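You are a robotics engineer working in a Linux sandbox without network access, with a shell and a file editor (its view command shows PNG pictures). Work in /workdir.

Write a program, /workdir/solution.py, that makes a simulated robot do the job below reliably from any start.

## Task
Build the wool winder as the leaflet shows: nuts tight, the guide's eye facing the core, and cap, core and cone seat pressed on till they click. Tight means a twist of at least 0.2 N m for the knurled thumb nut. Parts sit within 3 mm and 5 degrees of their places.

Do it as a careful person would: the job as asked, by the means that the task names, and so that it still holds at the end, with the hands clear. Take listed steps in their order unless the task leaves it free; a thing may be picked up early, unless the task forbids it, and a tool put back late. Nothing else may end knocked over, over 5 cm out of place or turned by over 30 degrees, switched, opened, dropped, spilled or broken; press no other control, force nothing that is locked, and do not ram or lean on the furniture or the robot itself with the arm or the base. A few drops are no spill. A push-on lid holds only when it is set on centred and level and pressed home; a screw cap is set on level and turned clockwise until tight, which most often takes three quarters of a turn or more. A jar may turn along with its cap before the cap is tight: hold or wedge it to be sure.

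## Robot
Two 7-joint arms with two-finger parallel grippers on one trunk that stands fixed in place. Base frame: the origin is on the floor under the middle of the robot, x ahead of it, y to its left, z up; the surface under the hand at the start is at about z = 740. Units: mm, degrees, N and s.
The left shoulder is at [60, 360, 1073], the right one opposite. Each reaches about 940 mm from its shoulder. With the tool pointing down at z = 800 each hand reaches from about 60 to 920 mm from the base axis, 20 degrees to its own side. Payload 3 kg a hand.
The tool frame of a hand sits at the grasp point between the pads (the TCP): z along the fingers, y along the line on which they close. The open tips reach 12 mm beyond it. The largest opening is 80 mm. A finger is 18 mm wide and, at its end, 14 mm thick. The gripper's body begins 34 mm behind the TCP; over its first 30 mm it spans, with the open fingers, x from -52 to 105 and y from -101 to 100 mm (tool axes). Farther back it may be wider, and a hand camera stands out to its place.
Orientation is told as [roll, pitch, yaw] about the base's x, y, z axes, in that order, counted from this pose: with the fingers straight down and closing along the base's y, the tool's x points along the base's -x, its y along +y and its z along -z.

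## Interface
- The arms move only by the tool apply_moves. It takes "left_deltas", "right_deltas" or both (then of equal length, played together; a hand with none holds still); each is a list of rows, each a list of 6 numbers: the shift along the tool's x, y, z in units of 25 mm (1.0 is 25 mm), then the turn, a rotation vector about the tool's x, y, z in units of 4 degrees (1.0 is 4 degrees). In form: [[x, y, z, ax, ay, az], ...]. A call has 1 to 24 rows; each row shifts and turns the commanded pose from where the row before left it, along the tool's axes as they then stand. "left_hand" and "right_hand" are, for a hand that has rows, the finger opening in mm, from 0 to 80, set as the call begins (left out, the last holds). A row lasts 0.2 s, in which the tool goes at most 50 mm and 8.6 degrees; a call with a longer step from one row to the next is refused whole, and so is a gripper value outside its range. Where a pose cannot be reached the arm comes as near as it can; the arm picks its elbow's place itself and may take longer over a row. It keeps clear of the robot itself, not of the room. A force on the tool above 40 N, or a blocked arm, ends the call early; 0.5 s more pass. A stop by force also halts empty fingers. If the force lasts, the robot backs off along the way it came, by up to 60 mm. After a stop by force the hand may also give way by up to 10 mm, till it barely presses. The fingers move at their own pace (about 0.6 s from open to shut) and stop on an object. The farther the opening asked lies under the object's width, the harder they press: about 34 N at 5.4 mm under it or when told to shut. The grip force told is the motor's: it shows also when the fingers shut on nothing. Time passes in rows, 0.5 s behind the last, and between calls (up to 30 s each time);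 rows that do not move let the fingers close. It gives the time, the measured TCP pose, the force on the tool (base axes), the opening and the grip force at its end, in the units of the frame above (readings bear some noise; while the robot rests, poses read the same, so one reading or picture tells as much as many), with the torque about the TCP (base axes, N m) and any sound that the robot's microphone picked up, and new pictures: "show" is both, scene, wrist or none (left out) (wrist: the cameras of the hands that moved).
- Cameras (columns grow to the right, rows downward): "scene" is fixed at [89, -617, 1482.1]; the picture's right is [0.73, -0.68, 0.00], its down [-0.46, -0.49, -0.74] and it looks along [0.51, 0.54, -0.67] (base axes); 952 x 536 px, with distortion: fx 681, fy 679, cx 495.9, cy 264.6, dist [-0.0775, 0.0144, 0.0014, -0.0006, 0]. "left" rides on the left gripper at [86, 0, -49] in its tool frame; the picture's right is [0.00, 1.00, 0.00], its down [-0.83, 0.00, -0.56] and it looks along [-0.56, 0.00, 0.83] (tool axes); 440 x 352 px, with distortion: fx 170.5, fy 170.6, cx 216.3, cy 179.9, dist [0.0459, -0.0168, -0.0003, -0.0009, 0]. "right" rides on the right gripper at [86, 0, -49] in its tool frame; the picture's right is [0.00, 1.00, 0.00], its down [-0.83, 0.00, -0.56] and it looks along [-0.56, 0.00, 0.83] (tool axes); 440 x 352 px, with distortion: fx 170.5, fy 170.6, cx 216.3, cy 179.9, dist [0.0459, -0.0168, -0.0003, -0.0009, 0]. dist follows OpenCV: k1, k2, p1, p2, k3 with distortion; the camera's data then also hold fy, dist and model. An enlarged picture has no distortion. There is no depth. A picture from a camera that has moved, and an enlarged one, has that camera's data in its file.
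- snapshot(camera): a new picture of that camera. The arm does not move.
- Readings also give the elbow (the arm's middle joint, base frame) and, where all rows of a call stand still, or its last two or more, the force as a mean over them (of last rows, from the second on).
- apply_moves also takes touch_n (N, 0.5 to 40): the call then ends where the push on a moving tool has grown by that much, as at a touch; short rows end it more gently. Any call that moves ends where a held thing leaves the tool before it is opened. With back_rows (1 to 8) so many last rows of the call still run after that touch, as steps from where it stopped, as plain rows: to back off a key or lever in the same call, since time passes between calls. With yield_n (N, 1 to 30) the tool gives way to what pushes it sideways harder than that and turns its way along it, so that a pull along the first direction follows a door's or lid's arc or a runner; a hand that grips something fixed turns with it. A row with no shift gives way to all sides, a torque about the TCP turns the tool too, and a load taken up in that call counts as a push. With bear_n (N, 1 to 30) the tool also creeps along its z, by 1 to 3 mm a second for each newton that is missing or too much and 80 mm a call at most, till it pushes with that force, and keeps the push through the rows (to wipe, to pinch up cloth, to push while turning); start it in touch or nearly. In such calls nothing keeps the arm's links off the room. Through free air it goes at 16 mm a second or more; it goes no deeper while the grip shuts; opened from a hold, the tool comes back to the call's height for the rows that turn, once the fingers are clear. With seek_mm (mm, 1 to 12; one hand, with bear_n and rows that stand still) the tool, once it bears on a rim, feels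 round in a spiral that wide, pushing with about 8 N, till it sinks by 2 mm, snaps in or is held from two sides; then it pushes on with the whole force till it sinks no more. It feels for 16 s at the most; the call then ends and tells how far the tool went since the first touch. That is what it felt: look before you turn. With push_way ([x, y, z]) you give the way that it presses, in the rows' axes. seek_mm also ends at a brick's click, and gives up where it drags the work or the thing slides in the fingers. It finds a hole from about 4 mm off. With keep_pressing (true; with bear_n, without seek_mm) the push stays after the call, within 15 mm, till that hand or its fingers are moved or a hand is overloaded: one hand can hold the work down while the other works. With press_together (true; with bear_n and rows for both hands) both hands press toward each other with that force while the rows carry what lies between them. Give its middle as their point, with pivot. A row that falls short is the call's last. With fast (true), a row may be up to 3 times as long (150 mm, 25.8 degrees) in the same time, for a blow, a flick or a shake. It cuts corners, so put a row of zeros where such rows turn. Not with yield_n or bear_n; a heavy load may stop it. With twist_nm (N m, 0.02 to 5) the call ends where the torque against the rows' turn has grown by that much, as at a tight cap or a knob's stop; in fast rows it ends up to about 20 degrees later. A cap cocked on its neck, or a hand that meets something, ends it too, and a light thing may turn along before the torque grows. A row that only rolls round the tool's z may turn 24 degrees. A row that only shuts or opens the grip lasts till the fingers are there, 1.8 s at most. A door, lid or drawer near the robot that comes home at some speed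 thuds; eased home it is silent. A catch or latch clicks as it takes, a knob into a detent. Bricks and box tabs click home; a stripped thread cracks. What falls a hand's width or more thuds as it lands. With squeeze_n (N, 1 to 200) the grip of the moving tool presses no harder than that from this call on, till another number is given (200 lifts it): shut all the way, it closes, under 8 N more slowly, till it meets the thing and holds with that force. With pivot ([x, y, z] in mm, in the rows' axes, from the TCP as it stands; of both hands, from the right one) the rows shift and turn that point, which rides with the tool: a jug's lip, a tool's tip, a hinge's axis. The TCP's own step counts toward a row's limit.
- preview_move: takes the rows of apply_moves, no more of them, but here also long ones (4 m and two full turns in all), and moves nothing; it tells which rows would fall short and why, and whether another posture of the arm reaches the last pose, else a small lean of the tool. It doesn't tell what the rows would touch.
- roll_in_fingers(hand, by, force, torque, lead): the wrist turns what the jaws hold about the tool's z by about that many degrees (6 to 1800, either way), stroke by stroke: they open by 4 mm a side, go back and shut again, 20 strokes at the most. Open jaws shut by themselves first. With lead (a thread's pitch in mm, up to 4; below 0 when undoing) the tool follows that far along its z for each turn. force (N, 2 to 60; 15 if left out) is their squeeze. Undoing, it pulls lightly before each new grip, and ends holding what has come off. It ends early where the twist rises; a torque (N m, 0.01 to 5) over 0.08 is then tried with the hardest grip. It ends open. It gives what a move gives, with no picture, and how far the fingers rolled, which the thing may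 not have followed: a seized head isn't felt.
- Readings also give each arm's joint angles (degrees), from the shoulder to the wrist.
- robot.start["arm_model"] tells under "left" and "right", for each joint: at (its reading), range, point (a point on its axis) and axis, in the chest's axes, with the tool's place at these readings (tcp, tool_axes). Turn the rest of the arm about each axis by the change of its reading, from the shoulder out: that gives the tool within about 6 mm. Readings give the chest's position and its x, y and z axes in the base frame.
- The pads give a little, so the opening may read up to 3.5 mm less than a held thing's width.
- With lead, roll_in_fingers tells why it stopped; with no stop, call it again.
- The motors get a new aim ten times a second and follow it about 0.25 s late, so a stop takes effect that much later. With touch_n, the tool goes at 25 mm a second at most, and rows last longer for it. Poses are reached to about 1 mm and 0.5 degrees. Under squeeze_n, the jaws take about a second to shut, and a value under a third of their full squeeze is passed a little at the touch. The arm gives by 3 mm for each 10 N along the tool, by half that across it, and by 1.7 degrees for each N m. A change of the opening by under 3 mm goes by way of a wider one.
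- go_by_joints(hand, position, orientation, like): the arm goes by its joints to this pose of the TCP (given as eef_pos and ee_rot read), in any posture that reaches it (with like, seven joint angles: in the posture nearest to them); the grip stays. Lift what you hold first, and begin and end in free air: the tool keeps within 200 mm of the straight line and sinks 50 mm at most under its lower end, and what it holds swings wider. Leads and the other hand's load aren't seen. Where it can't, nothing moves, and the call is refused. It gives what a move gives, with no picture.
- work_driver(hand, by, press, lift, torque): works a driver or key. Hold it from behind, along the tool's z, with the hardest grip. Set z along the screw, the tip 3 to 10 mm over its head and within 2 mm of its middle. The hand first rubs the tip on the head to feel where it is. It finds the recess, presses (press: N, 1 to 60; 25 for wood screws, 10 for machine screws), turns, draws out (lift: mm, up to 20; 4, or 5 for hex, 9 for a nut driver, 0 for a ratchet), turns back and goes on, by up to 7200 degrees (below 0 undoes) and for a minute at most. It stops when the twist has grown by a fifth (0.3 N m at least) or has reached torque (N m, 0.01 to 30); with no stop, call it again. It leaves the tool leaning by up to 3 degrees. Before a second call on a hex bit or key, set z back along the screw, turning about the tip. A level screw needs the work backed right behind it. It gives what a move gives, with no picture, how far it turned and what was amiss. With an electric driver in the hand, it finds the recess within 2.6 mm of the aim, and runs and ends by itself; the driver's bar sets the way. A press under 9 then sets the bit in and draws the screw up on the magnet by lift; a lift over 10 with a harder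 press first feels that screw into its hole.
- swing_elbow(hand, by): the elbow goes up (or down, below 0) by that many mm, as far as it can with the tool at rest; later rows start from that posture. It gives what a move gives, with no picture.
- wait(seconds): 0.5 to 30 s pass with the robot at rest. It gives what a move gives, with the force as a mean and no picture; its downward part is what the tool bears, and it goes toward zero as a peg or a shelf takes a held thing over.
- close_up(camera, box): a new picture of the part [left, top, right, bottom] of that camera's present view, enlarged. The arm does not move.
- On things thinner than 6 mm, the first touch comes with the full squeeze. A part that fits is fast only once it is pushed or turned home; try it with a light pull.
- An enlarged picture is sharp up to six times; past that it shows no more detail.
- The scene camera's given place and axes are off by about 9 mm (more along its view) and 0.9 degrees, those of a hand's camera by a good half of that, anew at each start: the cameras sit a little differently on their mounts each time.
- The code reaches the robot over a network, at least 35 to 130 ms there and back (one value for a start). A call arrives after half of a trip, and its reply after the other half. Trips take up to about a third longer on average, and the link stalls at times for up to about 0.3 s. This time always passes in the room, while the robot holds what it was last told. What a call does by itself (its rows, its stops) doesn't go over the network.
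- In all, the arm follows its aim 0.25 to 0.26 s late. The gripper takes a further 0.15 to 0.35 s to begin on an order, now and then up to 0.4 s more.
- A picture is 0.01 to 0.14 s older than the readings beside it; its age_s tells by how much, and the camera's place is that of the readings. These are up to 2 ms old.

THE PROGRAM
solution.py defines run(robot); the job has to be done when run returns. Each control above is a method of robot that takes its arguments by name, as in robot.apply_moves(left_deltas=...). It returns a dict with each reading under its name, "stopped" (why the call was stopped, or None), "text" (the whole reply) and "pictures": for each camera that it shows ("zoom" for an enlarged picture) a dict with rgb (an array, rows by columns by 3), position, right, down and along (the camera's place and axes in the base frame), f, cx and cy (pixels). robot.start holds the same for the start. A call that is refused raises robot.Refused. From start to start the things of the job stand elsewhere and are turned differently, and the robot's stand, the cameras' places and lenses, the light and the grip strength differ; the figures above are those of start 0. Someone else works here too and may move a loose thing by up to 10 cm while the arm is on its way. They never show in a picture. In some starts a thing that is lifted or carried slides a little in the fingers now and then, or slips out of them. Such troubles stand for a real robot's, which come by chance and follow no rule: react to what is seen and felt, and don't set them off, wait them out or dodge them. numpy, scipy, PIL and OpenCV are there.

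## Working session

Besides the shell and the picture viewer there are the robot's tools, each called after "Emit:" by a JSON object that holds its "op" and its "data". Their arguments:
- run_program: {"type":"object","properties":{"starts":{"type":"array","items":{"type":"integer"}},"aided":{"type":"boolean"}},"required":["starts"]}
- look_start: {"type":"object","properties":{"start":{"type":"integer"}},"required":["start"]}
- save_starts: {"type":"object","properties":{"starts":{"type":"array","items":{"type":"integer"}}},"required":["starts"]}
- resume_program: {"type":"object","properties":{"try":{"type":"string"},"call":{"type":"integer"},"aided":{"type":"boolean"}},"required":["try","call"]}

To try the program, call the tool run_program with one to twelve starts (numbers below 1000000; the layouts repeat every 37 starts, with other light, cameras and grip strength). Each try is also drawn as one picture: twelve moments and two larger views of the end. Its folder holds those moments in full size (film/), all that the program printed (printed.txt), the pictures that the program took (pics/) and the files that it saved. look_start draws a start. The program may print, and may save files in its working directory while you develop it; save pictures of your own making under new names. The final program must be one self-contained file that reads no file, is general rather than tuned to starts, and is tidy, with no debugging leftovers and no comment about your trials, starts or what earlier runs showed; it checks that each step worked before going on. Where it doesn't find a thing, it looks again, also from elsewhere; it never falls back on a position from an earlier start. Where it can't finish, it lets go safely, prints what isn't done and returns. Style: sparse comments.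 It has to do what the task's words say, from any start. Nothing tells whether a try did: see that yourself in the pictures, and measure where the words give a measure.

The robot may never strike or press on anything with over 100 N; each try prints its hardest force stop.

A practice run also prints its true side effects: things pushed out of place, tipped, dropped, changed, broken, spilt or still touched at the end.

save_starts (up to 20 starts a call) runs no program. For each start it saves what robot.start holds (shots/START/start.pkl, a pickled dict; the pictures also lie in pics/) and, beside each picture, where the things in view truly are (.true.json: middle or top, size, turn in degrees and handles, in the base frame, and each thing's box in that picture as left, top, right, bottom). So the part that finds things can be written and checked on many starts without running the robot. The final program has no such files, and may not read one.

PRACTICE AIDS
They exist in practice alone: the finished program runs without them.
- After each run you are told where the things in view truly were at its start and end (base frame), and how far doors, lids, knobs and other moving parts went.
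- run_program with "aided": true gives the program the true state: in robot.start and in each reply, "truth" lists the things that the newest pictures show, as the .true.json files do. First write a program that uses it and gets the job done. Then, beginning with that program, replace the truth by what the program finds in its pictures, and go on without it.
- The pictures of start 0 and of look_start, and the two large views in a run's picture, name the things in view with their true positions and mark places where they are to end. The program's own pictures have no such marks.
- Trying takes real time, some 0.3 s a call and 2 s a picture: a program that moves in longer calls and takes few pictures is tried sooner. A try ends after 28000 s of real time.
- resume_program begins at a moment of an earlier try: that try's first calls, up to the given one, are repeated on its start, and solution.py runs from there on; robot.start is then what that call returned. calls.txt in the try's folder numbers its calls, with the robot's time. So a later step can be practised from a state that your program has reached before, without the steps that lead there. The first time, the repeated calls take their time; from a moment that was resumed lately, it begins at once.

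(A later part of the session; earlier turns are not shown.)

```bash
cd /workdir/dev; sed -n 1,345p m_job.py
```

```text
# ---------------------------------------------------------------- grips

Grips = namedtuple('Grips', 'p R width cost')
Move = namedtuple('Move', 'arm grip width goal seat then', defaults=(None, None, None))
LEANS = (0, 8, 16, 24, 32, 40, 48, 56, 65, 75, 90, 105, 120, 135, 150, 165, 180)
SLACK = 12.0
NUT_GRIP = 17.0
TIGHT = (0.3, 0.23)
ROCKING = (-12, 12)
SURE, LIKELY, DOUBTFUL = 0.45, 0.35, 0.27
PATIENCE = 14


@functools.lru_cache(None)
def grips_of(kind):
    """All the tool poses, in the part's frame, in which the pads hold it and nothing else meets it."""
    cloud, columns = thinned(kind.cloud, 4.5), []
    for rank, hold in enumerate(kind.holds):
        heights = np.arange(hold.z0 - 8, hold.z1 + 9, np.clip((hold.z1 - hold.z0) // 5, 1, 3))
        lean, z, off = (x.ravel() for x in np.meshgrid(np.unique(np.outer((1, -1), LEANS))[1:], heights, (0, 4, 7, 10)))
        R = Rotation.from_euler('y', lean[:, None], degrees=True).as_matrix() @ TOOL_DOWN
        p = np.c_[off * np.sign(lean), 0 * z, z]
        line = (at_height(np.zeros((40, 2)), 0) + np.outer(np.linspace(hold.z0, hold.z1, 40), UP) - p[:, None]) @ R
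        contact = ((abs(line[..., 0]) < 7.5) & (abs(line[..., 2] - 1.75) < 8.75)).mean(1) * (hold.z1 - hold.z0)
        cost = 1.5 * rank + np.maximum(min(hold.z1 - hold.z0, 13) - contact, 0) / 5 + off / 8
        cost -= 0.01 * (z - hold.z1) * np.cos(np.radians(lean))
        keep = (contact > 3.2) & ((off == 0) | (abs(abs(lean) - 90) < 70))
        p, R, cost, free = p[keep], R[keep], cost[keep], None
        for angle in hold.turns:
            at, Q = Pose([*hold.at, 0], rot_z(angle))(p), rot_z(angle) @ R
            if free is None or not kind.round:
                x, y, z = ((cloud - at[:, None]) @ Q).transpose(2, 0, 1)
                free = ~((abs(x) < 11) & (z < 13) & (abs(y) > hold.width / 2 + 1.2)
                         | (z < np.where(abs(x) < 26, -31, -42)) & (x > -60)).any(1)
                hiding = ((x > 25) & (z < -25) & (abs(y) < 12)).any(1)
            columns.append((at[free], Q[free], np.full(free.sum(), hold.width), (cost + 2 * hiding)[free]))
    return Grips(*map(np.concatenate, zip(*columns)))


def lean_of(R):
    return np.degrees(np.arccos(np.clip(-R[..., 2, 2], -1, 1)))


class Planner:
    """Chooses an arm and a grip with which a thing can be taken where it lies and let go at one of some goals."""

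    TIPS = np.array([(x, y, 12) for x in (-9, 9) for y in (-14, -1, 1, 14)], float)
    BODY = np.array([(x, y, -34) for x in (-22, 22) for y in (-100, -50, 0, 50, 100)] + [(115, 0, -44)], float)

    def __init__(self, world, thing, *without):
        self.world, self.thing = world, thing
        self.grips, self.terrain = grips_of(thing.kind), world.terrain(thing, *without)

    def costs(self, arm, pose, index, lean=58.0, give=0.0):
        p, R = pose(self.grips.p[index]), pose.R @ self.grips.R[index]
        cost = np.where(lean_of(R) < lean, (lean_of(R) / 18) ** 2 + arm.strain(p, R, give), np.inf)
        easy = np.isfinite(cost)
        tips = self.TIPS + np.sign(self.TIPS * [0, 1, 0]) * (self.grips.width[index][easy, None, None] + SLACK) / 2
        points = np.concatenate([tips, np.broadcast_to(self.BODY, (len(tips), *self.BODY.shape))], 1)
        gap, roomy = (self.terrain.gap(x @ R[easy].transpose(0, 2, 1) + p[easy, None])
                      for x in (points, tips + np.sign(tips) * [4, 4, 0]))
        cost[easy] += np.where(gap > 0.9, np.maximum(3 - gap, 0) / 3 + 0.8 * (roomy < 0), np.inf)
        return cost, arm.posture(p, R)[1]

    def taking(self, arm, pose, give=0.0):
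        """The costs of all grips on the thing where it lies, more for those like one that has failed."""
        cost, roll = self.costs(arm, pose, slice(None), give=give)
        easy = np.isfinite(cost)
        p, R = pose(self.grips.p[easy]), pose.R @ self.grips.R[easy]
        gap = self.terrain.gap(arm.wrist(p, R), True) if easy.any() else 0
        cost[easy] += np.where(gap > 0, np.maximum(25 - gap, 0) / 8, np.inf)
        for miss in self.world.misses:
            cost[easy] += 2 * ((R * miss.R).sum((1, 2)) > 2.75) * (np.linalg.norm(p - miss.p, axis=1) < 30)
        return cost, roll

    def clear(self, arm, tool, width):
        cloud, way = hand_cloud(min(width + SLACK, 80)), [backed(tool, by) for by in (0, 13, 40)]
        return (self.terrain.gap(arm.wrist(*stacked(way)), True).min() > 0
                and all(self.terrain.gap(pose(cloud)) > 0.9 for pose in way))

    def choose(self, arms, goals, lean=58.0, limit=99.0, give=0.0, start=None):
        """The cheapest move; goals are poses with their own costs."""
        grips, start, tried = self.grips, start or self.thing.pose, {}
        taking = [self.taking(arm, start, give) for arm in arms]
        for bound in (1.5, 4.0, 30.0):
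            rows = []
            for a, (arm, (cost, roll)) in enumerate(zip(arms, taking)):
                index = np.flatnonzero(cost + grips.cost < bound)
                here = arm.posture(arm.aim.p, arm.aim.R)[1]
                first = (cost + grips.cost + abs(roll - here) / 250)[index] + norm(arm.aim.p - start.p) / 1500
                for g, (goal, extra) in enumerate(goals):
                    last, end = self.costs(arm, goal, index, lean)
                    total = first + last + extra + abs(end - roll[index]) / 150
                    rows.append(np.c_[total, np.full((len(index), 2), (a, g)), index][total < limit])
            rows = np.vstack(rows)
            for total, *choice in rows[rows[:, 0].argsort()]:
                a, g, i = map(int, choice)
                if total > bound + 2.5 or len(tried) > 2500:
                    break
                grip, width = Pose(grips.p[i], grips.R[i]), grips.width[i]
                for key, tool in (((a, i), start @ grip), ((a, i, g), goals[g][0] @ grip)):
                    if key not in tried:
                        tried[key] = self.clear(arms[a], tool, width)
                    if not tried[key]:
                        break
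                else:
                    tools = [start @ grip, goals[g][0] @ grip]
                    if self.reaches(arms[a], tools, tried):
                        return Move(arms[a], grip.inv, width, goals[g][0])
        return None

    def choose_pair(self, arms):
        """A move in which one hand takes the thing and the other then takes it over, from its top."""
        grips, start, tried, options = self.grips, self.thing.pose, {}, []
        upright = np.flatnonzero(lean_of(grips.R) < 10)
        upright = upright[grips.cost[upright].argsort()][:400]
        for arm in arms:
            cost = self.taking(arm, start)[0] + grips.cost
            order = cost.argsort()[:np.isfinite(cost).sum()]
            sorts = np.c_[grips.p[order, 2], grips.R[order, 2, 2], grips.R[order, 2, 0], grips.width[order]]
            for i in order[np.sort(np.unique(sorts.round(2), axis=0, return_index=True)[1])][:60]:
                first, width = Pose(grips.p[i], grips.R[i]), grips.width[i]
                if self.clear(arm, start @ first, width):
                    cloud = first(np.r_[fingers(width).cloud(4), fingers(width).corners, PALM.cloud(20)])
                    for k in upright:
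                        second = Pose(grips.p[k], grips.R[k])
                        bodies = fingers(grips.width[k]), fingers(grips.width[k] + SLACK), PALM
                        if all(body.distance(second.inv(cloud)).min() > 3.2 for body in bodies):
                            then = Move(self.world.other(arm), second.inv, grips.width[k])
                            options.append((cost[i] + grips.cost[k], Move(arm, first.inv, width, then=then)))
                            break
        return next((move for _, move in sorted(options, key=by_first)
                     if self.reaches(move.arm, [start @ move.grip.inv], tried)), None)

    def place(self, arm, goals):
        """The cheapest goal for a thing that is held already."""
        options = []
        for goal, extra in goals:
            tool = goal @ arm.grip.inv
            cost = extra + arm.strain(tool.p, tool.R) + arm.effort(tool)
            if np.isfinite(cost) and self.clear(arm, tool.raised(6), arm.held_width):
                options.append((cost, goal))
        return min(options, key=by_first)[1] if options else None

    def reaches(self, arm, tools, tried):
        for tool in tools:
            key = (arm.side, *np.round(tool.p / 15), *np.round(tool.R.ravel() * 8))
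            if key not in tried and (lean_of(tool.R) > 20 or arm.strain(tool.p, tool.R) > 1):
                self.world.park(self.world.other(arm))
                tried[key] = arm.would_reach(tool.raised(60), tool)
            if not tried.get(key, True):
                return False
        return True


# ---------------------------------------------------------------- the job

class Job:
    def __init__(self, robot):
        self.robot, self.world, self.seats = robot, World(robot), leaflet_steps()
        self.last_seen, self.tries = {}, 0
        self.failures = Trouble, robot.Refused, ValueError, cv2.error

    def seated(self, kind):
        return next(seat.thing for seat in self.seats if seat.kind is kind)

    def spot(self, seat):
        return self.world.base.pose @ Pose([*seat.at, seat.height])

    def turns(self, seat):
        """The first of the turns about the upright in which a part fits its seat, and the step between them."""
        kind = seat.kind
        if kind not in KEYED:
            return 0, 15 if kind.round else kind.period
        mate, step = KEYED[kind]
        yaw = self.seated(mate).pose.yaw - self.world.base.pose.yaw
        return (180 - step * (0.5 + yaw / TOOTH[mate]) if kind in TOOTH else yaw), step

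    def goals(self, seat):
        kind, (first, step) = seat.kind, self.turns(seat)
        poses = [self.spot(seat).raised(seat.drop) @ Pose(R=rot_z(first + a)) for a in range(0, 360, step)]
        if kind.flips and seat.thing is None:
            poses += [pose @ Pose(UP * kind.height, turn([180, 0, 0])) for pose in poses]
        return [(pose, (kind is CRANK) * angle_between(pose.R[:, 0], -self.world.base.pose.R[:, 0]) / 60)
                for pose in poses]

    def free_spots(self, thing, rest=None, tilts=(0,)):
        """Poses in which a thing could be let go on the bare table, where both arms reach."""
        kind, terrain = thing.kind, self.world.terrain(thing)
        if kind is COVER:
            stand = self.world.parts(STAND)[0].pose.raised(14)
            return [(stand @ Pose([u, 0, 0], rot_z(a)) @ flip, 0) for u, a in ((0, 0), (96, 180))
                    for flip in (Pose(), Pose(UP * kind.height, turn([180, 0, 0])))]
        room = cv2.distanceTransform((terrain.near < TABLE + 1).view(np.uint8), cv2.DIST_L2, 3) * terrain.cell
        spots = at_height(list(itertools.product(range(380, 720, 20), range(-300, 301, 20))), TABLE)
        inside = [cv2.pointPolygonTest(np.float32(self.world.table), tuple(spot[:2]), True) for spot in spots]
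        spare = np.minimum(room[terrain.cells(spots)], inside) - np.ptp(kind.corners, axis=0).max() / 2
        far = np.max([np.linalg.norm(spots - arm.shoulder, axis=1) for arm in self.world.arms], 0)
        cost = (np.maximum(55 - spare, 0) / 10 + np.maximum(far - 770, 0) / 15 + 99 * (spare < 12)
                + np.linalg.norm(spots - thing.centre, axis=1) / 400)
        if thing.hinders:
            cost += np.maximum(400 - np.linalg.norm(spots - thing.hinders.centre, axis=1), 0) / 20
        goals = []
        for _ in range(3):
            i = cost.argmin()
            for yaw, tilt, flip in itertools.product(range(0, 360, 30), tilts, (0, 180)[:1 + kind.flips]):
                pose = kind.resting(rot_z(yaw) @ turn([0, tilt + flip, 0]) @ (kind.rests[0] if rest is None else rest))
                goals.append((pose.shifted((spots[i] - pose(kind.middle)) * [1, 1, 0]), cost[i] - cost.min()))
            cost[np.linalg.norm(spots - spots[i], axis=1) < 90] += 50
        return goals

    # finding

    def forget(self, thing):
        self.last_seen[thing.kind] = thing.centre
        if thing.seat:
            thing.seat.thing, thing.seat.done = None, False
        self.world.things.remove(thing)

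    def loose(self, kind):
        """A thing of this kind that is yet to be fitted."""
        world = self.world
        for effort in range(5):
            things = [thing for thing in world.parts() if thing.seat is None and kind in thing.scores]
            if things:
                return max(things, key=lambda thing: thing.scores[kind] - max(thing.scores.values())
                           - 0.001 * norm(thing.centre - world.base.centre) / 100)
            for thing in world.parts():
                if thing.seat is None and thing.kind in alikes(kind) and effort:
                    self.forget(thing)
            note('search', kind.name, effort)
            world.search(kind, self.last_seen.pop(kind, None), effort)
        raise Trouble(f'no {kind.name} is in sight')

    # taking and letting go

    def plan(self, thing, seat, arms):
        """A move straight to the seat or, failing that, to a spot from which it is easier."""
        planner = Planner(self.world, thing)
        move = seat and planner.choose(arms, self.goals(seat), 1.0 if seat.finish == 'screw' else 34.0, 12.0)
        if move:
            return move._replace(seat=seat)
        kind, spots = thing.kind, self.free_spots(thing)
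        rocking = self.free_spots(thing, tilts=ROCKING) if kind in (SPACER, CAP, SPRING, NUT) else spots
        return (planner.choose(arms, spots) or planner.choose(arms, spots, give=45.0) or planner.choose(arms, rocking)
                or planner.choose_pair(arms) or self.detour(planner, arms, rocking))

    def detour(self, planner, arms, upright):
        """A move that lays a fallen thing where it can be stood up."""
        thing = planner.thing
        rests = [turn([0, a, 0]) for a in (90, -90)] if thing.kind.round else [thing.pose.R]
        for pose, _ in (goal for rest in rests for goal in self.free_spots(thing, rest)):
            tilted = [pose.turned(pose.R[:, 1] * a, pose(thing.kind.middle)) for a in ROCKING * thing.kind.round]
            move = planner.choose(arms, [(pose, 0)] + [(goal.raised(1.5), 3) for goal in tilted])
            if move and planner.choose(self.world.arms, upright, start=pose):
                return move
        return planner.choose(arms, self.free_spots(thing, thing.pose.R))

    def make_room(self, thing):
        """Moves away a loose part that keeps the hands from a thing; tells whether there was one."""
        world, spots = self.world, self.free_spots(thing)
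        for other in sorted(world.parts(), key=lambda other: norm(other.centre - thing.centre))[1:]:
            if not other.seat and norm(other.centre - thing.centre) < 280:
                if Planner(world, thing, other).choose(world.arms, spots):
                    other.hinders = thing
                    self.put_aside(other)
                    return True
        return False

    def put_aside(self, thing):
        move = self.take(thing)
        if move:
            self.set_down(move.arm, move.goal)

    def take(self, thing, seat=None):
        """Takes a thing for a seat; gives the move, or None if the thing turns out to be of another kind."""
        world, kind = self.world, seat.kind if seat else thing.kind
        for _ in range(3):
            if not world.lies_plainly(thing) and not thing.views and not world.study(thing):
                break
            if kind not in thing.scores:
                return None
            thing.kind = kind
            move = self.plan(thing, seat, world.arms)
            if move is None:
                if seat and self.make_room(thing):
                    continue
                break
            world.travel(move.arm, backed(thing.pose @ move.grip.inv, 42), max(move.width + SLACK + 8, 50))
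            if world.examine(move.arm.look(thing.corners, 13), thing):
                move = thing.kind is kind and self.plan(thing, seat, [move.arm])
                if move:
                    return self.grasp(thing, move)
            elif thing.views or not world.study(thing):
                break
        self.forget(thing)
        raise Trouble(f'the {kind.name} could not be taken')

    def grasp(self, thing, move):
        arm, tool = move.arm, thing.pose @ move.grip.inv
        note('grasp', arm.side, thing.kind.name, 'tcp in part', move.grip.inv.p, 'lean', lean_of(tool.R), 'roll',
             arm.posture(tool.p, tool.R), 'q7', arm.joints[6])
        if norm(tool.inv(arm.aim.p)[:2]) > 3 or norm(turn_of(tool.R.T @ arm.aim.R)) > 4:
            self.world.travel(arm, backed(tool, 42), move.width + SLACK)
        arm.rebase()
        arm.go(backed(tool, 28), move.width + SLACK, mm=14)
        thing.views, thing.taken_from = [], thing.pose
        self.close_on(thing, move)
        if thing.seat:
            thing.seat.thing, thing.seat.done, thing.seat = None, False, None
        return move

    def close_on(self, thing, move):
        arm, pose = move.arm, thing.pose
        tool = pose @ move.grip.inv
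        self.world.misses.append(tool)
        touched = not arm.go(tool, mm=5, touch_n=12)
        if norm(arm.pose.p - tool.p) > 6 or touched and tool.inv(arm.pose.p)[2] < -1.5:
            raise Trouble(f'the arm met something at the {thing.kind.name}')
        if touched:
            arm.go(backed(arm.pose, 1))
        arm.pause(opening=0, squeeze_n=200)
        note('  shut', arm.width, 'error', arm.pose.p - tool.p, 'force', arm.force)
        if not max(move.width - 5, 2) < arm.width < move.width + 1.8:
            arm.pause(opening=move.width + SLACK)
            raise Trouble(f'the fingers did not get the {thing.kind.name}')
        self.world.misses.pop()
        arm.load, arm.held_width = thing, arm.width
        arm.grip = move.grip.shifted((arm.pose.inv(pose.p) - move.grip.p) * [1, 0, 1])

    def feel_load(self, arm, view):
        """Fits how the load sits in the fingers."""
        kind, tool = arm.load.kind, view.hand[1]
        pose = tool @ arm.grip
        self.world.shade([view], arm.load)
        fits = []
        for poses, radius in (([pose], 2.5), ([pose.turned(tool.R[:, 1] * a, tool.p) for a in range(-24, 25, 4)], 9.0)):
            start = snap(view, kind, poses, radius, tool.R.T[::2])
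            found = refine([view], kind, start, (2, 0.25, 0.8, 0.3, 1.2, 1.5 if kind.round else 0.7), tool.R)
            toll = len(fits) * (0.06 + 0.005 * norm(turn_of(found.R @ pose.R.T)))
            fits.append((support([view], kind, found) - toll, found))
        fit, found = max(fits, key=by_first)
        note('  load', [round(float(f), 2) for f, _ in fits], (found(kind.middle) - pose(kind.middle)) @ tool.R,
```

```bash
cd /workdir/dev; sed -n 345,700p m_job.py
```

```text
        note('  load', [round(float(f), 2) for f, _ in fits], (found(kind.middle) - pose(kind.middle)) @ tool.R,
             turn_of(found.R @ pose.R.T) @ tool.R)
        if fit > 0.3 * kind.clarity:
            arm.grip, arm.load.pose = tool.inv @ found, found

    def bring(self, arm, pose):
        """Moves the load to a pose nearby, making up for what the arm lacks."""
        tool = pose @ arm.grip.inv
        arm.go(tool, mm=20)
        for _ in range(2):
            if norm((arm.pose.p - tool.p)[:2]) > 0.45 or norm(turn_of(tool.R.T @ arm.pose.R)) > 0.5:
                arm.rebase()
                arm.go(tool)

    def lower(self, arm, height, force=7.0):
        """Lowers the load's middle to a height or till it touches; gives how much is left."""
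        arm.go(arm.aim.raised(height - arm.load.centre[2]), mm=4, touch_n=force)
        return arm.load.centre[2] - height

    def let_go(self, arm, back=42.0):
        arm.load = None
        arm.pause(opening=arm.held_width + SLACK)
        above = arm.pose.raised(12 * (lean_of(arm.pose.R) < 35))
        arm.go([above, backed(above, back - above.inv(arm.pose.p)[2])], mm=16)

    def set_down(self, arm, goal=None):
        thing = arm.load
        goal = goal or Planner(self.world, thing).place(arm, self.free_spots(thing)) or thing.taken_from
        self.world.travel(arm, goal.raised(15) @ arm.grip.inv)
        self.feel_load(arm, arm.look(thing.corners))
        self.bring(arm, goal.raised(10))
        left = self.lower(arm, goal(thing.kind.middle)[2] - 4, 4.0)
        note('set down', thing.kind.name, left - 4, thing.centre)
        self.let_go(arm)
        thing.pose = goal.shifted((thing.centre - goal(thing.kind.middle)) * [1, 1, 0])

    def meet(self, arm, seconds, opening, apart=0.0):
        """Brings the hands face to face over the table; seconds are the other one's choices in this one's frame."""
        world, other, terrain, options = self.world, self.world.other(arm), self.world.terrain(), []
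        for second in seconds:
            cloud = thinned(np.r_[hand_cloud(arm.width), arm.grip(arm.load.kind.cloud), second(hand_cloud(80))], 11)
            facing = swing(unit(UP - second.axis), [0, -arm.sign, 0])
            for x, y, spin in itertools.product((430, 500, 570), (-100, 0, 100), range(0, 360, 30)):
                tool = Pose([x, y, TABLE], turn([0, spin, 0]) @ facing)
                tool = tool.raised(20 - terrain.gap(tool(cloud), True))
                tools = (tool, backed(tool @ second, apart))
                cost = sum(20 * hand.strain(pose.p, pose.R) + 12 * hand.effort(pose) + lean_of(pose.R)
                           for hand, pose in zip((arm, other), tools))
                options.append((cost + tool.p[2], tools))
        for cost, (tool, second) in sorted(options, key=by_first)[:40]:
            if np.isfinite(cost) and arm.would_reach(tool) and other.would_reach(backed(second, 60), second):
                note('meeting', tool.p, tool.axis, tool.R[:, 0], second.p, second.axis, second.R[:, 0])
                world.travel(other, backed(second, 60 * bool(apart)), opening, alone=False)
                return world.travel(arm, tool, alone=False)
        raise Trouble('the hands cannot meet')

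    def hand_over(self, giver, move):
        """Turns a thing over by passing it to the other hand."""
        thing, taker = giver.load, move.arm
        self.meet(giver, [giver.grip @ move.grip.inv], move.width + SLACK, 40)
        self.feel_load(giver, giver.look(thing.corners))
        taker.rebase()
        taker.go(backed(thing.pose @ move.grip.inv, 28), mm=14)
        self.close_on(thing, move)
        self.let_go(giver, 90)

    # fitting

    def aim(self, arm, seat, goal, check=True):
        """Looks past the load at its seat and the parts there, and gives the pose in which it will fit."""
        world, thing, kind = self.world, arm.load, seat.kind
        tool = goal.raised(seat.entry + 11 - seat.height - seat.drop) @ arm.grip.inv
        way, spare = (world.base.pose.R[:, 1], 50) if kind is COVER else (unit(tool.R[:, 0] * [1, 1, 0]), 16)
        aside = tool.shifted(-way * (((goal(kind.corners) - goal.p) @ way).max() + spare))
        usable = np.isfinite(arm.strain(aside.p, aside.R)) and world.terrain().gap(
            aside(np.r_[hand_cloud(arm.width), arm.grip(kind.cloud)])) > 4
        world.travel(arm, aside if usable else tool)
        beneath = [other for other in self.seats if other.thing and not self.locked(other) and seat.covers(other)
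                   and (kind is COVER or other.at == seat.at)]
        top = self.spot(seat).raised(seat.entry - seat.height).p
        view = arm.look(np.r_[thing.corners, [top, top - 25 * UP] + [other.thing.centre for other in beneath]], 14)
        self.feel_load(arm, view)
        shift = np.zeros(3)
        if usable:
            world.shade([view], Thing(CAP, Pose(top)), [world.base])
            shift = refine([view], BASE, arm.base, (0.7, 0.7, 0.01, 0.001, 0.001, 0.001)).p - arm.base.p
        note('  base shift', usable, shift)
        if kind in KEYED:
            self.verify(view, self.seated(KEYED[kind][0]))
        doubtful = [other for other in beneath if check and (self.verify(view, other.thing) or 1) < DOUBTFUL]
        if doubtful:
            self.inspect(doubtful)
            return self.aim(arm, seat, goal, False)
        return self.nearest(seat, thing.pose).shifted(shift + arm.base.p - world.base.pose.p)

    def nearest(self, seat, pose):
        goal = min((goal for goal, _ in self.goals(seat)), key=lambda goal: norm(turn_of(goal.R.T @ pose.R)))
        free = seat.kind.round and seat.kind not in KEYED
        return Pose(goal.p, swing(pose.axis, goal.axis) @ pose.R) if free else goal

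    def verify(self, view, thing):
        """How well a picture shows a thing on its seat; None if it cannot tell."""
        kind = thing.kind
        view.blockers = []
        whole = len(Edges(view, kind.shape, thing.pose).points)
        self.world.shade([view], thing)
        if len(Edges(view, kind.shape, thing.pose).points) < max(20, 0.3 * whole):
            return None
        start = snap(view, kind, spins(kind, thing.pose, 1.5) if kind.round else spins(kind, thing.pose, 2, 20), 1.5)
        pose = refine([view], kind, start, (0.7, 0.7, 0.7, 0.2, 0.2, 3))
        fit = support([view], kind, pose) / kind.clarity
        note('  verify', kind.name, fit, pose.p - thing.pose.p, 'turn', wrap(pose.yaw - thing.pose.yaw))
        if fit > LIKELY:
            thing.pose = Pose(thing.pose.p, rot_z(pose.yaw - thing.pose.yaw) @ thing.pose.R)
        return fit

    def insert(self, arm, seat, goal):
        thing, kind = arm.load, seat.kind
        middle = goal(kind.middle)[2]
        self.bring(arm, goal.raised(seat.entry + 5 - seat.height - seat.drop))
        depth = {'screw': 7.0, 'press': 6.0}.get(seat.finish, 2.0)
        step = KEYED[kind][1] if kind in KEYED else 0
        wiggles = iter(step * np.array([0.15, -0.3, 0.45, -0.6]))
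        for _ in range(8):
            left = self.lower(arm, middle - 1.5 * (not seat.drop)) - 1.5 * (not seat.drop)
            note('  lowered', left, 'force', arm.force, 'off', (thing.pose.p - goal.p)[:2])
            if left < depth:
                return
            self.seek(arm)
            before, left = left, thing.centre[2] - middle
            note('  sought', left, 'force', arm.force, 'off', (thing.pose.p - goal.p)[:2], arm.text.split('\n')[0][:150])
            if norm((thing.centre - goal(kind.middle))[:2]) > 5.8:
                break
            if left < depth:
                return
            if left > before - 1.5:
                angle = next(wiggles, None) if step and left < 14 else None
                if angle is None:
                    break
                arm.go([arm.pose.raised(3), goal.raised(left + 3).turned(UP * (wrap(thing.pose.yaw - goal.yaw) + angle))
                        @ arm.grip.inv])
        arm.go(arm.pose.raised(seat.entry + 12 - seat.height - left), mm=10)
        raise Trouble(f'the {kind.name} did not go on')

    def seek(self, arm):
        down = arm.aim.R.T @ -UP
        arm.pause(2, bear_n=10, seek_mm=4, **({'push_way': down.tolist()} if down[2] < 0.999 else {}))

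    def fit(self, seat):
        thing = self.loose(seat.kind)
        move = self.take(thing, seat)
        if move is None:
            return
        arm, goal = move.arm, move.goal
        if move.then:
            self.hand_over(arm, move.then)
            arm = move.then.arm
            goal = Planner(self.world, thing).place(arm, self.goals(seat)) if seat.kind is GUIDE else None
        if not goal or not (move.seat or move.then):
            return self.set_down(arm, goal)
        if seat.kind is PLATTER:
            self.read_socket(arm)
            goal = self.nearest(seat, goal @ move.grip.inv @ arm.grip)
        goal = self.aim(arm, seat, goal)
        clicks = arm.clicks
        self.insert(arm, seat, goal)
        above = thing.centre[2] - goal(seat.kind.middle)[2] if seat.finish else -seat.drop
        turned = wrap(thing.pose.yaw - goal.yaw) * seat.kind.round
        self.let_go(arm)
        thing.pose, thing.seat, seat.thing = goal.raised(above).turned(UP * turned), seat, thing
        seat.done = seat.finish is None or seat.finish == 'press' and arm.clicks > clicks
        if (self.verify(arm.look(thing.corners), thing) or 0) < SURE:
            self.inspect([seat])

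    def inspect(self, seats):
        """Looks, from several sides if need be, whether the parts on these seats are there."""
        views = []
        for thing in [seat.thing for seat in seats if seat.thing]:
            fits, own = [self.verify(view, thing) for view in views if view.scale(thing.centre) > 2.5], []
            while max(fits := list(filter(None, fits)), default=0) < SURE and len(own) < (3 if fits else 1):
                own.append(self.world.visit(thing.centre, 160, 60, seen_from=own, pitches=(20, 35, 0), thing=thing))
                fits.append(self.verify(own[-1], thing))
            views += own
            if fits and max(fits) < SURE and np.mean(fits) < LIKELY:
                self.forget(thing)
                raise Trouble(f'the {thing.kind.name} is not on its seat')

    def read_socket(self, arm):
        """Shows the platter's underside to the other hand, to learn how its hexagon is turned."""
        other, thing, upright = self.world.other(arm), arm.load, arm.aim
        turns = [arm.grip.R @ rot_z(a) @ turn([0, 16, 0]) for a in range(0, 360, 90)]
        self.meet(arm, [Pose(arm.grip.p - R @ (170 * LENS.axis + LENS.p), R) for R in turns], 80)
        view = other.look(thing.corners, 6)
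        pose = refine([view], PLATTER, snap(view, PLATTER, [thing.pose], 8.0, view.pose.R.T[:2]), (2, 2, 2, 3, 3, 3))
        turns = spins(SOCKET_RIM, pose, 1.0)
        fits = [support([view], SOCKET_RIM, snap(view, SOCKET_RIM, [p], 1.0, view.pose.R.T[:2])) for p in turns]
        pose = refine([view], SOCKET_RIM, turns[int(np.argmax(fits))], (1, 1, 1, 2, 2, 2))
        note('socket', support([view], PLATTER, pose), max(fits), np.median(fits), pose.p - thing.pose.p)
        arm.grip = arm.grip @ Pose(R=rot_z((thing.pose.inv @ pose).yaw))
        self.world.park(other)
        self.world.travel(arm, Pose(arm.aim.p, upright.R))

    def press(self, seat):
        """Presses a part home with the shut fingertips."""
        world, thing = self.world, seat.thing
        home, terrain, options = self.spot(seat).p, world.terrain(thing), []
        top = home + UP * (thing.kind.height + 12)
        for arm, yaw in itertools.product(world.arms, range(0, 360, 15)):
            tool = pointing_down(top, yaw)
            if terrain.gap(tool(hand_cloud(10))) > 4:
                options.append((arm.strain(tool.p, tool.R) + arm.effort(tool), arm, tool))
        _, arm, tool = min(options, key=by_first)
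        world.travel(arm, tool.raised(thing.pose.p[2] - home[2] + 8))
        arm.pause(opening=0)
        clicks = arm.clicks
        for force in (30, 38):
            arm.go(tool.raised(-14), mm=1.5, touch_n=force)
            note('  pressed', arm.pose.p[2] - top[2], arm.force, [x for x in arm.text.split('\n') if 'heard' in x])
            arm.go(tool.raised(30), mm=20)
            if arm.clicks > clicks:
                thing.pose, seat.done = Pose(home, thing.pose.R), True
                return
        raise Trouble(f'the {thing.kind.name} did not click')

    def sweep(self, seat):
        """The arm that can turn farthest on a nut in one stroke, and the turns between which it can."""
        terrain, options, yaws = self.world.terrain(), [], np.arange(-180, 180, 4)
        tools = [pointing_down(self.spot(seat).p + UP * NUT_GRIP, yaw) for yaw in yaws]
        clear = np.array([terrain.gap(np.r_[tool.shifted((5, 5, 0))(HAND_CLOUD), tool.shifted((-5, 5, 0))(HAND_CLOUD),
                                            tool.shifted((0, -7, 0))(HAND_CLOUD)]) > 4 for tool in tools])
        for arm in self.world.arms:
            free = clear & (arm.strain(*stacked(tools)) < 2.2)
            for ok, run in itertools.groupby((arm.sign * arm.posture(*stacked(tools))[1]).argsort(), free.__getitem__):
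                run = list(run)
                if ok:
                    options.append((4 * len(run) - 4 - 12 * arm.effort(tools[run[-1]]), arm, yaws[run[-1]], 4 * len(run) - 4))
        return max(options, key=by_first)[1:]

    def screw(self, seat):
        """Runs a nut down in long strokes with a light grip, and tries it with the hardest where it gets stiff."""
        thing, (arm, yaw, span) = seat.thing, self.sweep(seat)
        note('screw', arm.side, yaw, span, thing.pose.p - self.spot(seat).p)
        width, home, strokes = NUT.holds[0].width, self.spot(seat), int(3400 / span)

        def turn_back():
            turned = wrap(yaw - arm.pose.yaw + 10) + 170
            thing.pose = thing.pose.raised(-min(turned / 360, thing.pose.p[2] - home.p[2]))
            note('  stroke', turned, 'z', arm.pose.p[2] - TABLE - NUT_GRIP, 'w', arm.width, arm.force, arm.torque, arm.stopped)
            arm.pause(opening=width + 7, squeeze_n=200)
            arm.roll(-turned)
            arm.go(pointing_down(thing.pose.p + UP * NUT_GRIP, yaw))

        self.world.travel(arm, pointing_down(thing.pose.p + UP * (NUT_GRIP + 25), yaw), width + SLACK)
        arm.go(arm.aim.raised(-25), mm=5, touch_n=10)
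        for stroke in range(strokes):
            arm.pause(opening=0, squeeze_n=12)
            arm.go(arm.aim.raised(-span / 360))
            running = arm.roll(span, twist_nm=0.1)
            turn_back()
            for torque in TIGHT * (not running or stroke == strokes - 1):
                if arm.tighten(min(span, 100), torque):
                    arm.go(backed(arm.pose, 42), mm=20)
                    thing.pose, seat.done = home, True
                    return
                turn_back()
        raise Trouble('the nut is not tight yet')

    def recover(self, trouble):
        """Frees the hands after a step that went wrong."""
        for arm in self.world.arms:
            arm.rebase()
            if arm.load and isinstance(trouble, Slipped):
                thing, arm.load = arm.load, None
                self.forget(thing)
            if not arm.load and self.world.terrain().gap(arm.pose(hand_cloud(arm.width)), True) < 20:
                arm.go(backed(arm.pose, 45), mm=15)
        if isinstance(trouble, Blocked):
            for arm in self.world.arms:
                high = arm.pose.raised(max(TABLE + 270 - arm.pose.p[2], 0))
                arm.go([high, high.shifted((min(640 - high.p[0], 0), 0, 0))], mm=30)
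                arm.unwind()

    def step(self):
        """Does the next thing that the job needs; tells whether there was any."""
        world = self.world
        holding = [arm for arm in world.arms if arm.load]
        seat = next((seat for seat in self.seats if not seat.done), None)
        wound = [arm for arm in world.arms if arm.wound and norm(arm.pose.p - arm.park.p) > 40]
        if not world.surveyed:
            world.survey(self.tries)
        elif holding:
            self.set_down(holding[0])
        elif wound:
            world.park(wound[0])
        elif seat is None:
            self.inspect([seat for seat in self.seats if not self.locked(seat)])
            for arm in world.arms:
                world.park(arm)
            return False
        elif seat.thing:
            getattr(self, seat.finish)(seat)
        elif above := [other for other in self.seats if other.thing and other.covers(seat)]:
            self.put_aside(above[-1].thing)
        else:
            self.fit(seat)
        return True

    def locked(self, seat):
        return any((other.finish == 'screw' and other.thing or other.finish and other.done)
                   and (other is seat or other.covers(seat)) for other in self.seats)

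    def build(self):
        trouble, record = None, 0
        while self.tries < PATIENCE:
            try:
                if trouble:
                    self.recover(trouble)
                trouble = None
                if not self.step():
                    return
            except self.failures as error:
                trouble = error
                note('TROUBLE', repr(trouble), [(a.side, a.pose.p, a.stopped) for a in self.world.arms])
            done = sum(seat.done for seat in self.seats)
            self.tries, record = (0, done) if done > record else (self.tries + 1, record)
        self.give_up(trouble)

    def give_up(self, trouble):
        with contextlib.suppress(*self.failures):
            self.recover(trouble)
        for arm in self.world.arms:
            with contextlib.suppress(*self.failures):
                if arm.load:
                    self.set_down(arm)
            with contextlib.suppress(*self.failures):
                if arm.load:
                    self.lower(arm, TABLE, 4.0)
                    self.let_go(arm)
                self.world.park(arm)
        left = [seat.kind.name for seat in self.seats if not seat.done]
        print(f'Stopped: {trouble or "too many steps"}. Not done:', ', '.join(left) or 'the last check')


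def run(robot):
    Job(robot).build()
```

```bash
cd /workdir/dev; sed -n 1,300p m_world.py
```

```text
# ---------------------------------------------------------------- the table

class Thing:
    def __init__(self, kind, pose):
        self.kind, self.pose, self.seat, self.taken_from = kind, pose, None, None
        self.scores, self.blob, self.views, self.hinders = {kind: 0.0}, None, [], None

    @property
    def centre(self):
        return self.pose(self.kind.middle)

    @property
    def corners(self):
        return self.pose(self.kind.corners)

    def accounts_for(self, other):
        inner = other.pose(0.7 * (other.kind.cloud[::7] - other.kind.middle) + other.kind.middle)
        return (self.kind.shape.distance(self.pose.inv(inner)).min() < 0
                or other.kind.colours[0] in self.kind.colours + self.kind.trim
                and other.blob.view.silhouette(self.kind.shape, self.pose)[other.blob.mask].mean() > 0.6)


class Grid:
    CORNER, EXTENT = np.array([100.0, -950.0]), np.array([1200.0, 1900.0])

    def __init__(self, cell):
        self.cell, self.size = cell, (self.EXTENT / cell).astype(int)

    def cells(self, points):
        index = np.clip(((points[..., :2] - self.CORNER) / self.cell + 0.5).astype(int), 0, self.size - 1)
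        return index[..., 0], index[..., 1]

    def spots(self, index):
        return self.CORNER + np.asarray(index) * self.cell


class Terrain(Grid):
    """The height of whatever stands on each spot of the table, widened a little and a lot."""

    def __init__(self, things):
        super().__init__(1.5)
        heights = np.full(self.size, TABLE, np.float32)
        for thing in things:
            points = thing.pose(thing.kind.cloud)
            np.maximum.at(heights, self.cells(points), points[:, 2].astype(np.float32))
        self.near = cv2.dilate(heights, disc_of(2))
        self.wide = cv2.dilate(self.near, disc_of(8))

    def gap(self, points, wide=False):
        return (points[..., 2] - (self.wide if wide else self.near)[self.cells(points)]).min(-1)


class Plan(Grid):
    """Pictures laid together on a level plane."""

    def __init__(self, views, height, mask_of):
        super().__init__(3.5)
        points = at_height(self.spots(np.indices(self.size).reshape(2, -1).T), TABLE + height)
        total, count = np.zeros((2, *self.size), np.float32)
        for view in views:
            pixels = view.project(points).reshape(*self.size, 2).astype(np.float32)
            shown = ~view.silhouette(*view.hand)
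            total += cv2.remap((mask_of(view) & shown).astype(np.float32), pixels, None, cv2.INTER_LINEAR)
            count += cv2.remap(shown.astype(np.float32), pixels, None, cv2.INTER_LINEAR)
        self.share = total / np.maximum(count, 0.01)

    def outline(self):
        solid = cv2.morphologyEx((self.share > 0.4).astype(np.uint8), cv2.MORPH_OPEN, disc_of(3))
        contour = max(cv2.findContours(solid, cv2.RETR_EXTERNAL, cv2.CHAIN_APPROX_SIMPLE)[0], key=cv2.contourArea)
        return self.spots(cv2.convexHull(contour)[:, 0, ::-1])

    def match(self, inner, outer, yaws):
        """The pose on the table at which one rectangle is filled best, and a wider one around it least."""
        half, best = int(np.linalg.norm(outer, axis=1).max() / self.cell) + 1, []
        spots = (np.indices((2 * half + 1,) * 2).transpose(1, 2, 0) - half) * self.cell
        for yaw in yaws:
            local = spots @ rot_z(yaw)[:2, :2]
            body, rim = (((local > box[0]) & (local < box[2])).all(-1) for box in (inner, outer))
            rim &= ~body
            score = cv2.filter2D(self.share, -1, body / body.sum() - rim / rim.sum())
            best.append((score.max(), yaw, self.spots(np.unravel_index(score.argmax(), score.shape))))
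        score, yaw, spot = max(best, key=by_first)
        return Pose([*spot, TABLE], rot_z(yaw)) if score > 0.45 else None


def find_plate(views, kind, outline, top, mask_of, lift=0.0):
    """The two poses, end for end, of a flat oblong thing."""
    middle = np.r_[outline.mean(0), -lift]
    inner = outline - middle[:2]
    pose = Plan(views, top + lift, mask_of).match(inner, inner + 12 * np.sign(inner), range(0, 180, 5))
    if pose is None:
        raise Trouble(f'the {kind.name} is not in sight')
    return [pose @ Pose(R=rot_z(a)) @ Pose(-middle) for a in (0, 180)]


def best_views(views, kind, pose, count=4):
    corners, middle = pose(kind.corners[::3]), pose(kind.middle)
    merits = [(view.shows(corners) and view.sees(corners), view.scale(middle), view) for view in views]
    return [view for share, scale, view in sorted(merits, key=lambda m: -m[0] ** 3 * m[1]) if share > 0.3][:count]


def settle(views, kind, pose, radius=8.0, reaches=(3, 1.6, 0.9, 0.6)):
    """Fits a thing that rests on a level surface; gives how well it fits, and the pose."""
    views = best_views(views, kind, pose)
    if not views:
        return 0.0, pose
    upright = angle_between(pose.axis, UP) < 3
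    if upright and kind.round:
        poses = spins(kind, pose, 2.0)
    else:
        poses = [pose.turned(UP * a, pose(kind.middle)) for a in np.arange(-4, 5) * 50 / max(kind.radius, 25)]
    lean = 0.01 if upright else 2.0
    pose = refine(views, kind, snap(views[0], kind, poses, radius), (3, 3, 0.15, lean, lean, 3), reaches=reaches)
    return support(views, kind, pose), pose


def meeting_point(views, pixels):
    """The point nearest to the rays through these pixels."""
    across = [np.eye(3) - np.outer(d, d) for d in (unit(view.rays(at)) for view, at in zip(views, pixels))]
    return np.linalg.solve(sum(across), sum(A @ view.pose.p for A, view in zip(across, views)))


def fill_with_cover(signs, pose):
    """Moves the cover's face over the pixels that speak for it (1) and off those that speak against it (-1)."""
    outline = at_height(COVER_OUTLINE, 3) - COVER.middle
    face, wider = patch(*outline[[0, 1, 3, 2]], 8), outline + np.sign(outline) * [5, 5, 0]
    rim = np.vstack([np.linspace(a, b, int(norm(b - a) / 6)) for a, b in zip(wider, np.roll(wider, 1, 0))])
    centre, random = pose(COVER.middle), np.random.default_rng(0)
    mean, spread = np.zeros(6), np.diag([15, 15, 20, 22, 10, 8]) ** 2
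    for _ in range(16):
        x = random.multivariate_normal(mean, spread, 400)
        R = pose.R @ Rotation.from_rotvec(x[:, 3:], degrees=True).as_matrix()
        points, score = np.r_[face, rim] @ R.transpose(0, 2, 1) + centre + x[:, None, :3], 0
        for view, sign in signs.items():
            seen = cv2.remap(sign, np.float32(view.project(points)), None, cv2.INTER_LINEAR)
            score += seen[:, :len(face)].mean(1) - 0.6 * np.maximum(seen[:, len(face):], 0).mean(1)
        best = x[score.argsort()[-50:]]
        mean, spread = best.mean(0), 0.3 * spread + 0.7 * np.cov(best.T)
    return pose.turned(pose.R @ mean[3:], centre).shifted(mean[:3])


def fit_cover(views, pose):
    """The better of the cover's two fits, end for end; only its small hole tells them apart."""
    ends = [refine(views, COVER, end, (4, 4, 4, 5, 5, 5), reaches=WIDE)
            for end in (pose, pose.turned(pose.axis * 180, pose(COVER.middle)))]
    return max(((support(views, COVER, end), end) for end in ends), key=by_first)


def orientations(kind):
    count = 160 if kind.round else 90
    z = 1 - (2 * np.arange(count) + 1) / count
    a = np.arange(count) * np.pi * (3 - np.sqrt(5))
    axes = np.r_[[UP], np.c_[np.sqrt(1 - z * z) * np.cos(a), np.sqrt(1 - z * z) * np.sin(a), z], [-UP]]
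    turns = [0] if kind.round else range(0, kind.period, 24)
    return [swing(UP, axis) @ rot_z(t) for axis in axes if axis[2] > -0.1 or not kind.flips for t in turns]


def fit_freely(blobs, kind):
    """Fits a thing that may lie in any way to its patches in pictures from different sides."""
    eyes, views = [blob.view for blob in blobs], list(dict.fromkeys(blob.view for blob in blobs))
    centre = meeting_point(eyes, [blob.centre for blob in blobs])

    def sunk(pose):
        return max(TABLE - 1.5 - pose(kind.corners)[:, 2].min(), 0)

    def centred(pose):
        shown = [blob.shown(kind, pose) for blob in blobs]
        if all(mask.any() for mask in shown):
            pose = pose.shifted(centre - meeting_point(eyes, [centre_of(mask) for mask in shown]))
        return np.mean([blob.overlap(kind, pose) for blob in blobs]) - sunk(pose) / 100, pose

    def best(turns, count):
        poses = [Pose(centre - R @ kind.mass, R) for R in turns]
        for keep in (8, 3, 1):
            poses = [pose for _, pose in sorted(map(centred, poses), key=by_first)[-keep * count:]]
        return poses

    starts = best(orientations(kind), 6) + best([rot_z(a) @ R for R in kind.rests for a in range(0, 360, 12)
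                                                 if not (a and kind.round and abs(R[2, 2]) > 0.99)], 4)
    starts += best([R for R in kind.rests if kind.round and abs(R[2, 2]) > 0.99], 2)
    fits = []
    for pose in starts:
        pose = snap(views[0], kind, spins(kind, pose, 3.0) if kind.round else [pose], 4.0, views[0].pose.R.T[:2])
        pose = refine(views, kind, pose, (4, 4, 4, 10, 10, 10), reaches=WIDE)
        fit = support(views, kind, pose) - sunk(pose) / 10
        fits.append((fit + 0.7 * np.mean([blob.overlap(kind, pose) for blob in blobs]), fit, pose))
    return max(fits, key=by_first)[1:]


class World:
    """The two arms and what they have seen."""

    def __init__(self, robot):
        self.robot, self.arms = robot, [Arm(robot, 'left'), Arm(robot, 'right')]
        self.things, self.base, self.table, self.rack, self.surveyed = [], None, None, None, False
        self.misses = []

    def other(self, arm):
        return self.arms[arm is self.arms[0]]

    def parts(self, kind=None):
        return [thing for thing in self.things if thing.kind in ([kind] if kind else PARTS)]

    def terrain(self, *without):
        held = [arm.load for arm in self.arms]
        return Terrain([thing for thing in self.things if thing not in held and thing not in without])

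    # moving

    def route(self, arm, goal, opening):
        """A path over and around the things on the table; a load is kept low."""
        terrain, cloud = self.terrain(), hand_cloud(max(opening, arm.width))
        if arm.load:
            cloud = np.r_[cloud, arm.grip(arm.load.kind.cloud)]
        line, R = stacked(arm.glide(arm.aim, goal))
        span = (line[-1] - line[0]) * [1, 1, 0]
        t, near = np.linspace(0, 1, len(line)), norm(span) < 25 and len(line) < 12
        clouds, options = (cloud if near else thinned(cloud, 11)) @ R.transpose(0, 2, 1), []
        clouds = np.concatenate([clouds, arm.wrist(line, R) - line[:, None]], 1)
        for bow, skew in [(0, 1)] + list(itertools.product((-0.4, -0.2, 0.2, 0.4), (0.6, 1, 1.7))) * (norm(span) > 70):
            p = line + np.outer(np.sin(np.pi * t ** skew) * bow, np.cross(span, UP))
            z = p[:, 2] - terrain.gap(clouds + p[:, None], not near) + (3 if near else 14 if arm.load else 22)
            if not arm.load or near:
                z = np.maximum(z, np.maximum(p[:, 2], TABLE + 110 * (norm(span) > 70)))
            z = np.r_[line[0, 2], ndimage.maximum_filter1d(z, 1 if near else 7), line[-1, 2]]
            p[:, 2] = np.minimum(np.maximum.accumulate(z), np.maximum.accumulate(z[::-1])[::-1])[1:-1]
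            length = np.linalg.norm(np.diff(p, axis=0), axis=1).sum()
            beyond = np.isinf(arm.strain(p, R)).sum() + (p[:, 0] < 260).sum()
            options.append((length * (1 + (p[:, 2].mean() - TABLE) / 60) + 300 * abs(bow) + 2000 * beyond, p))
        p = min(options, key=by_first)[1]
        if p[:, 2].max() > TABLE + 480:
            raise Trouble('there is no clear way')
        path = [Pose(*pose) for pose in zip(p, R)]
        return path[:1] * int(p[0, 2] > line[0, 2] + 4) + path + path[-1:] * int(p[-1, 2] > line[-1, 2] + 4) + [goal]

    def travel(self, arm, goal, opening=None, alone=True):
        if alone:
            self.park(self.other(arm))
        path = self.route(arm, goal, arm.width if opening is None else opening)
        if not arm.go(path, opening, mm=32 if arm.load else 48):
            raise Blocked(f'the {arm.side} arm did not get through')

    def park(self, arm):
        if norm(arm.pose.p - arm.park.p) > 40:
            self.travel(arm, arm.park, alone=False)
            if arm.wound and not arm.load:
                note('unwind', arm.side, arm.joints)
                arm.unwind()

    def vantage(self, arms, centre, distance, seen_from=(), pitches=(0, 20, -18), facing=None, thing=None):
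        """An arm and a pose for it whose camera sees a point, from a new side."""
        terrain, cloud, options = self.terrain(), thinned(hand_cloud(80), 11), []
        for arm, yaw, pitch, far in itertools.product(arms, range(0, 360, 20), pitches, (1, 1.35, 1.8)):
            R = pointing_down(centre, yaw, pitch).R
            sight = R @ LENS.axis
            tool = Pose(centre - sight * distance * far - R @ LENS.p, R)
            cost = arm.strain(tool.p, R) + 4 * (far - 1) + 0.3 * (pitch != pitches[0]) + arm.effort(tool)
            if np.isfinite(cost) and terrain.gap(np.r_[tool(cloud), arm.wrist(tool.p, R)], True) > 10:
                cost += sum(max(55 - angle_between(sight, centre - view.pose.p), 0) / 5 for view in seen_from)
                cost += 0 if facing is None else abs(wrap(yaw - facing)) / 12
                if thing:
                    cost += 6 * (1 - self.openness(thing, tool(LENS.p)))
                else:
                    cost += 4 * (terrain.gap(centre - np.outer(np.arange(40, distance, 3), sight)) < 0)
                options.append((cost, arm, tool))
        if not options:
            raise Trouble('no camera can get there')
        return min(options, key=by_first)[1:]

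    def visit(self, centre, distance, radius, arms=None, **options):
        arm, tool = self.vantage(arms or [arm for arm in self.arms if not arm.load], centre, distance, **options)
        self.travel(arm, tool, 80)
        return arm.look(centre[None], radius)

    # looking

    def blockers(self, thing, eye, without=()):
        """The shapes and poses of the things that may hide a thing from an eye."""
        others = [other for other in self.things if other.kind.colours and other is not thing and other not in without]
        centres, radii = np.array([other.centre for other in others]), [other.kind.radius for other in others]
        ray = thing.centre + np.outer(np.linspace(0, 1, 25), eye - thing.centre)
        near = np.linalg.norm(ray[:, None] - centres, axis=2).min(0) - radii < thing.kind.radius
        return [(other.kind.shape, other.pose) for other in itertools.compress(others, near)]

    def shade(self, views, thing, without=()):
        for view in views:
            view.blockers = [view.hand] + self.blockers(thing, view.pose.p, without)
        return views

    def openness(self, thing, eye):
        """The share of a thing's edges that no other thing hides from an eye."""
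        points = thing.pose(thing.kind.shape.edges(thing.pose.inv(eye))[0][::4])
        hidden = [shape.hides(pose.inv(points), pose.inv(eye)) for shape, pose in self.blockers(thing, eye)]
        return 1 - np.any(hidden, 0).mean()

    def overview(self, attempt):
        """Pictures of the whole table, from other places at each attempt."""
        views, shift = [], ((0, 0), (70, -70), (-50, 60), (130, 20), (0, -140))[attempt % 5]
```

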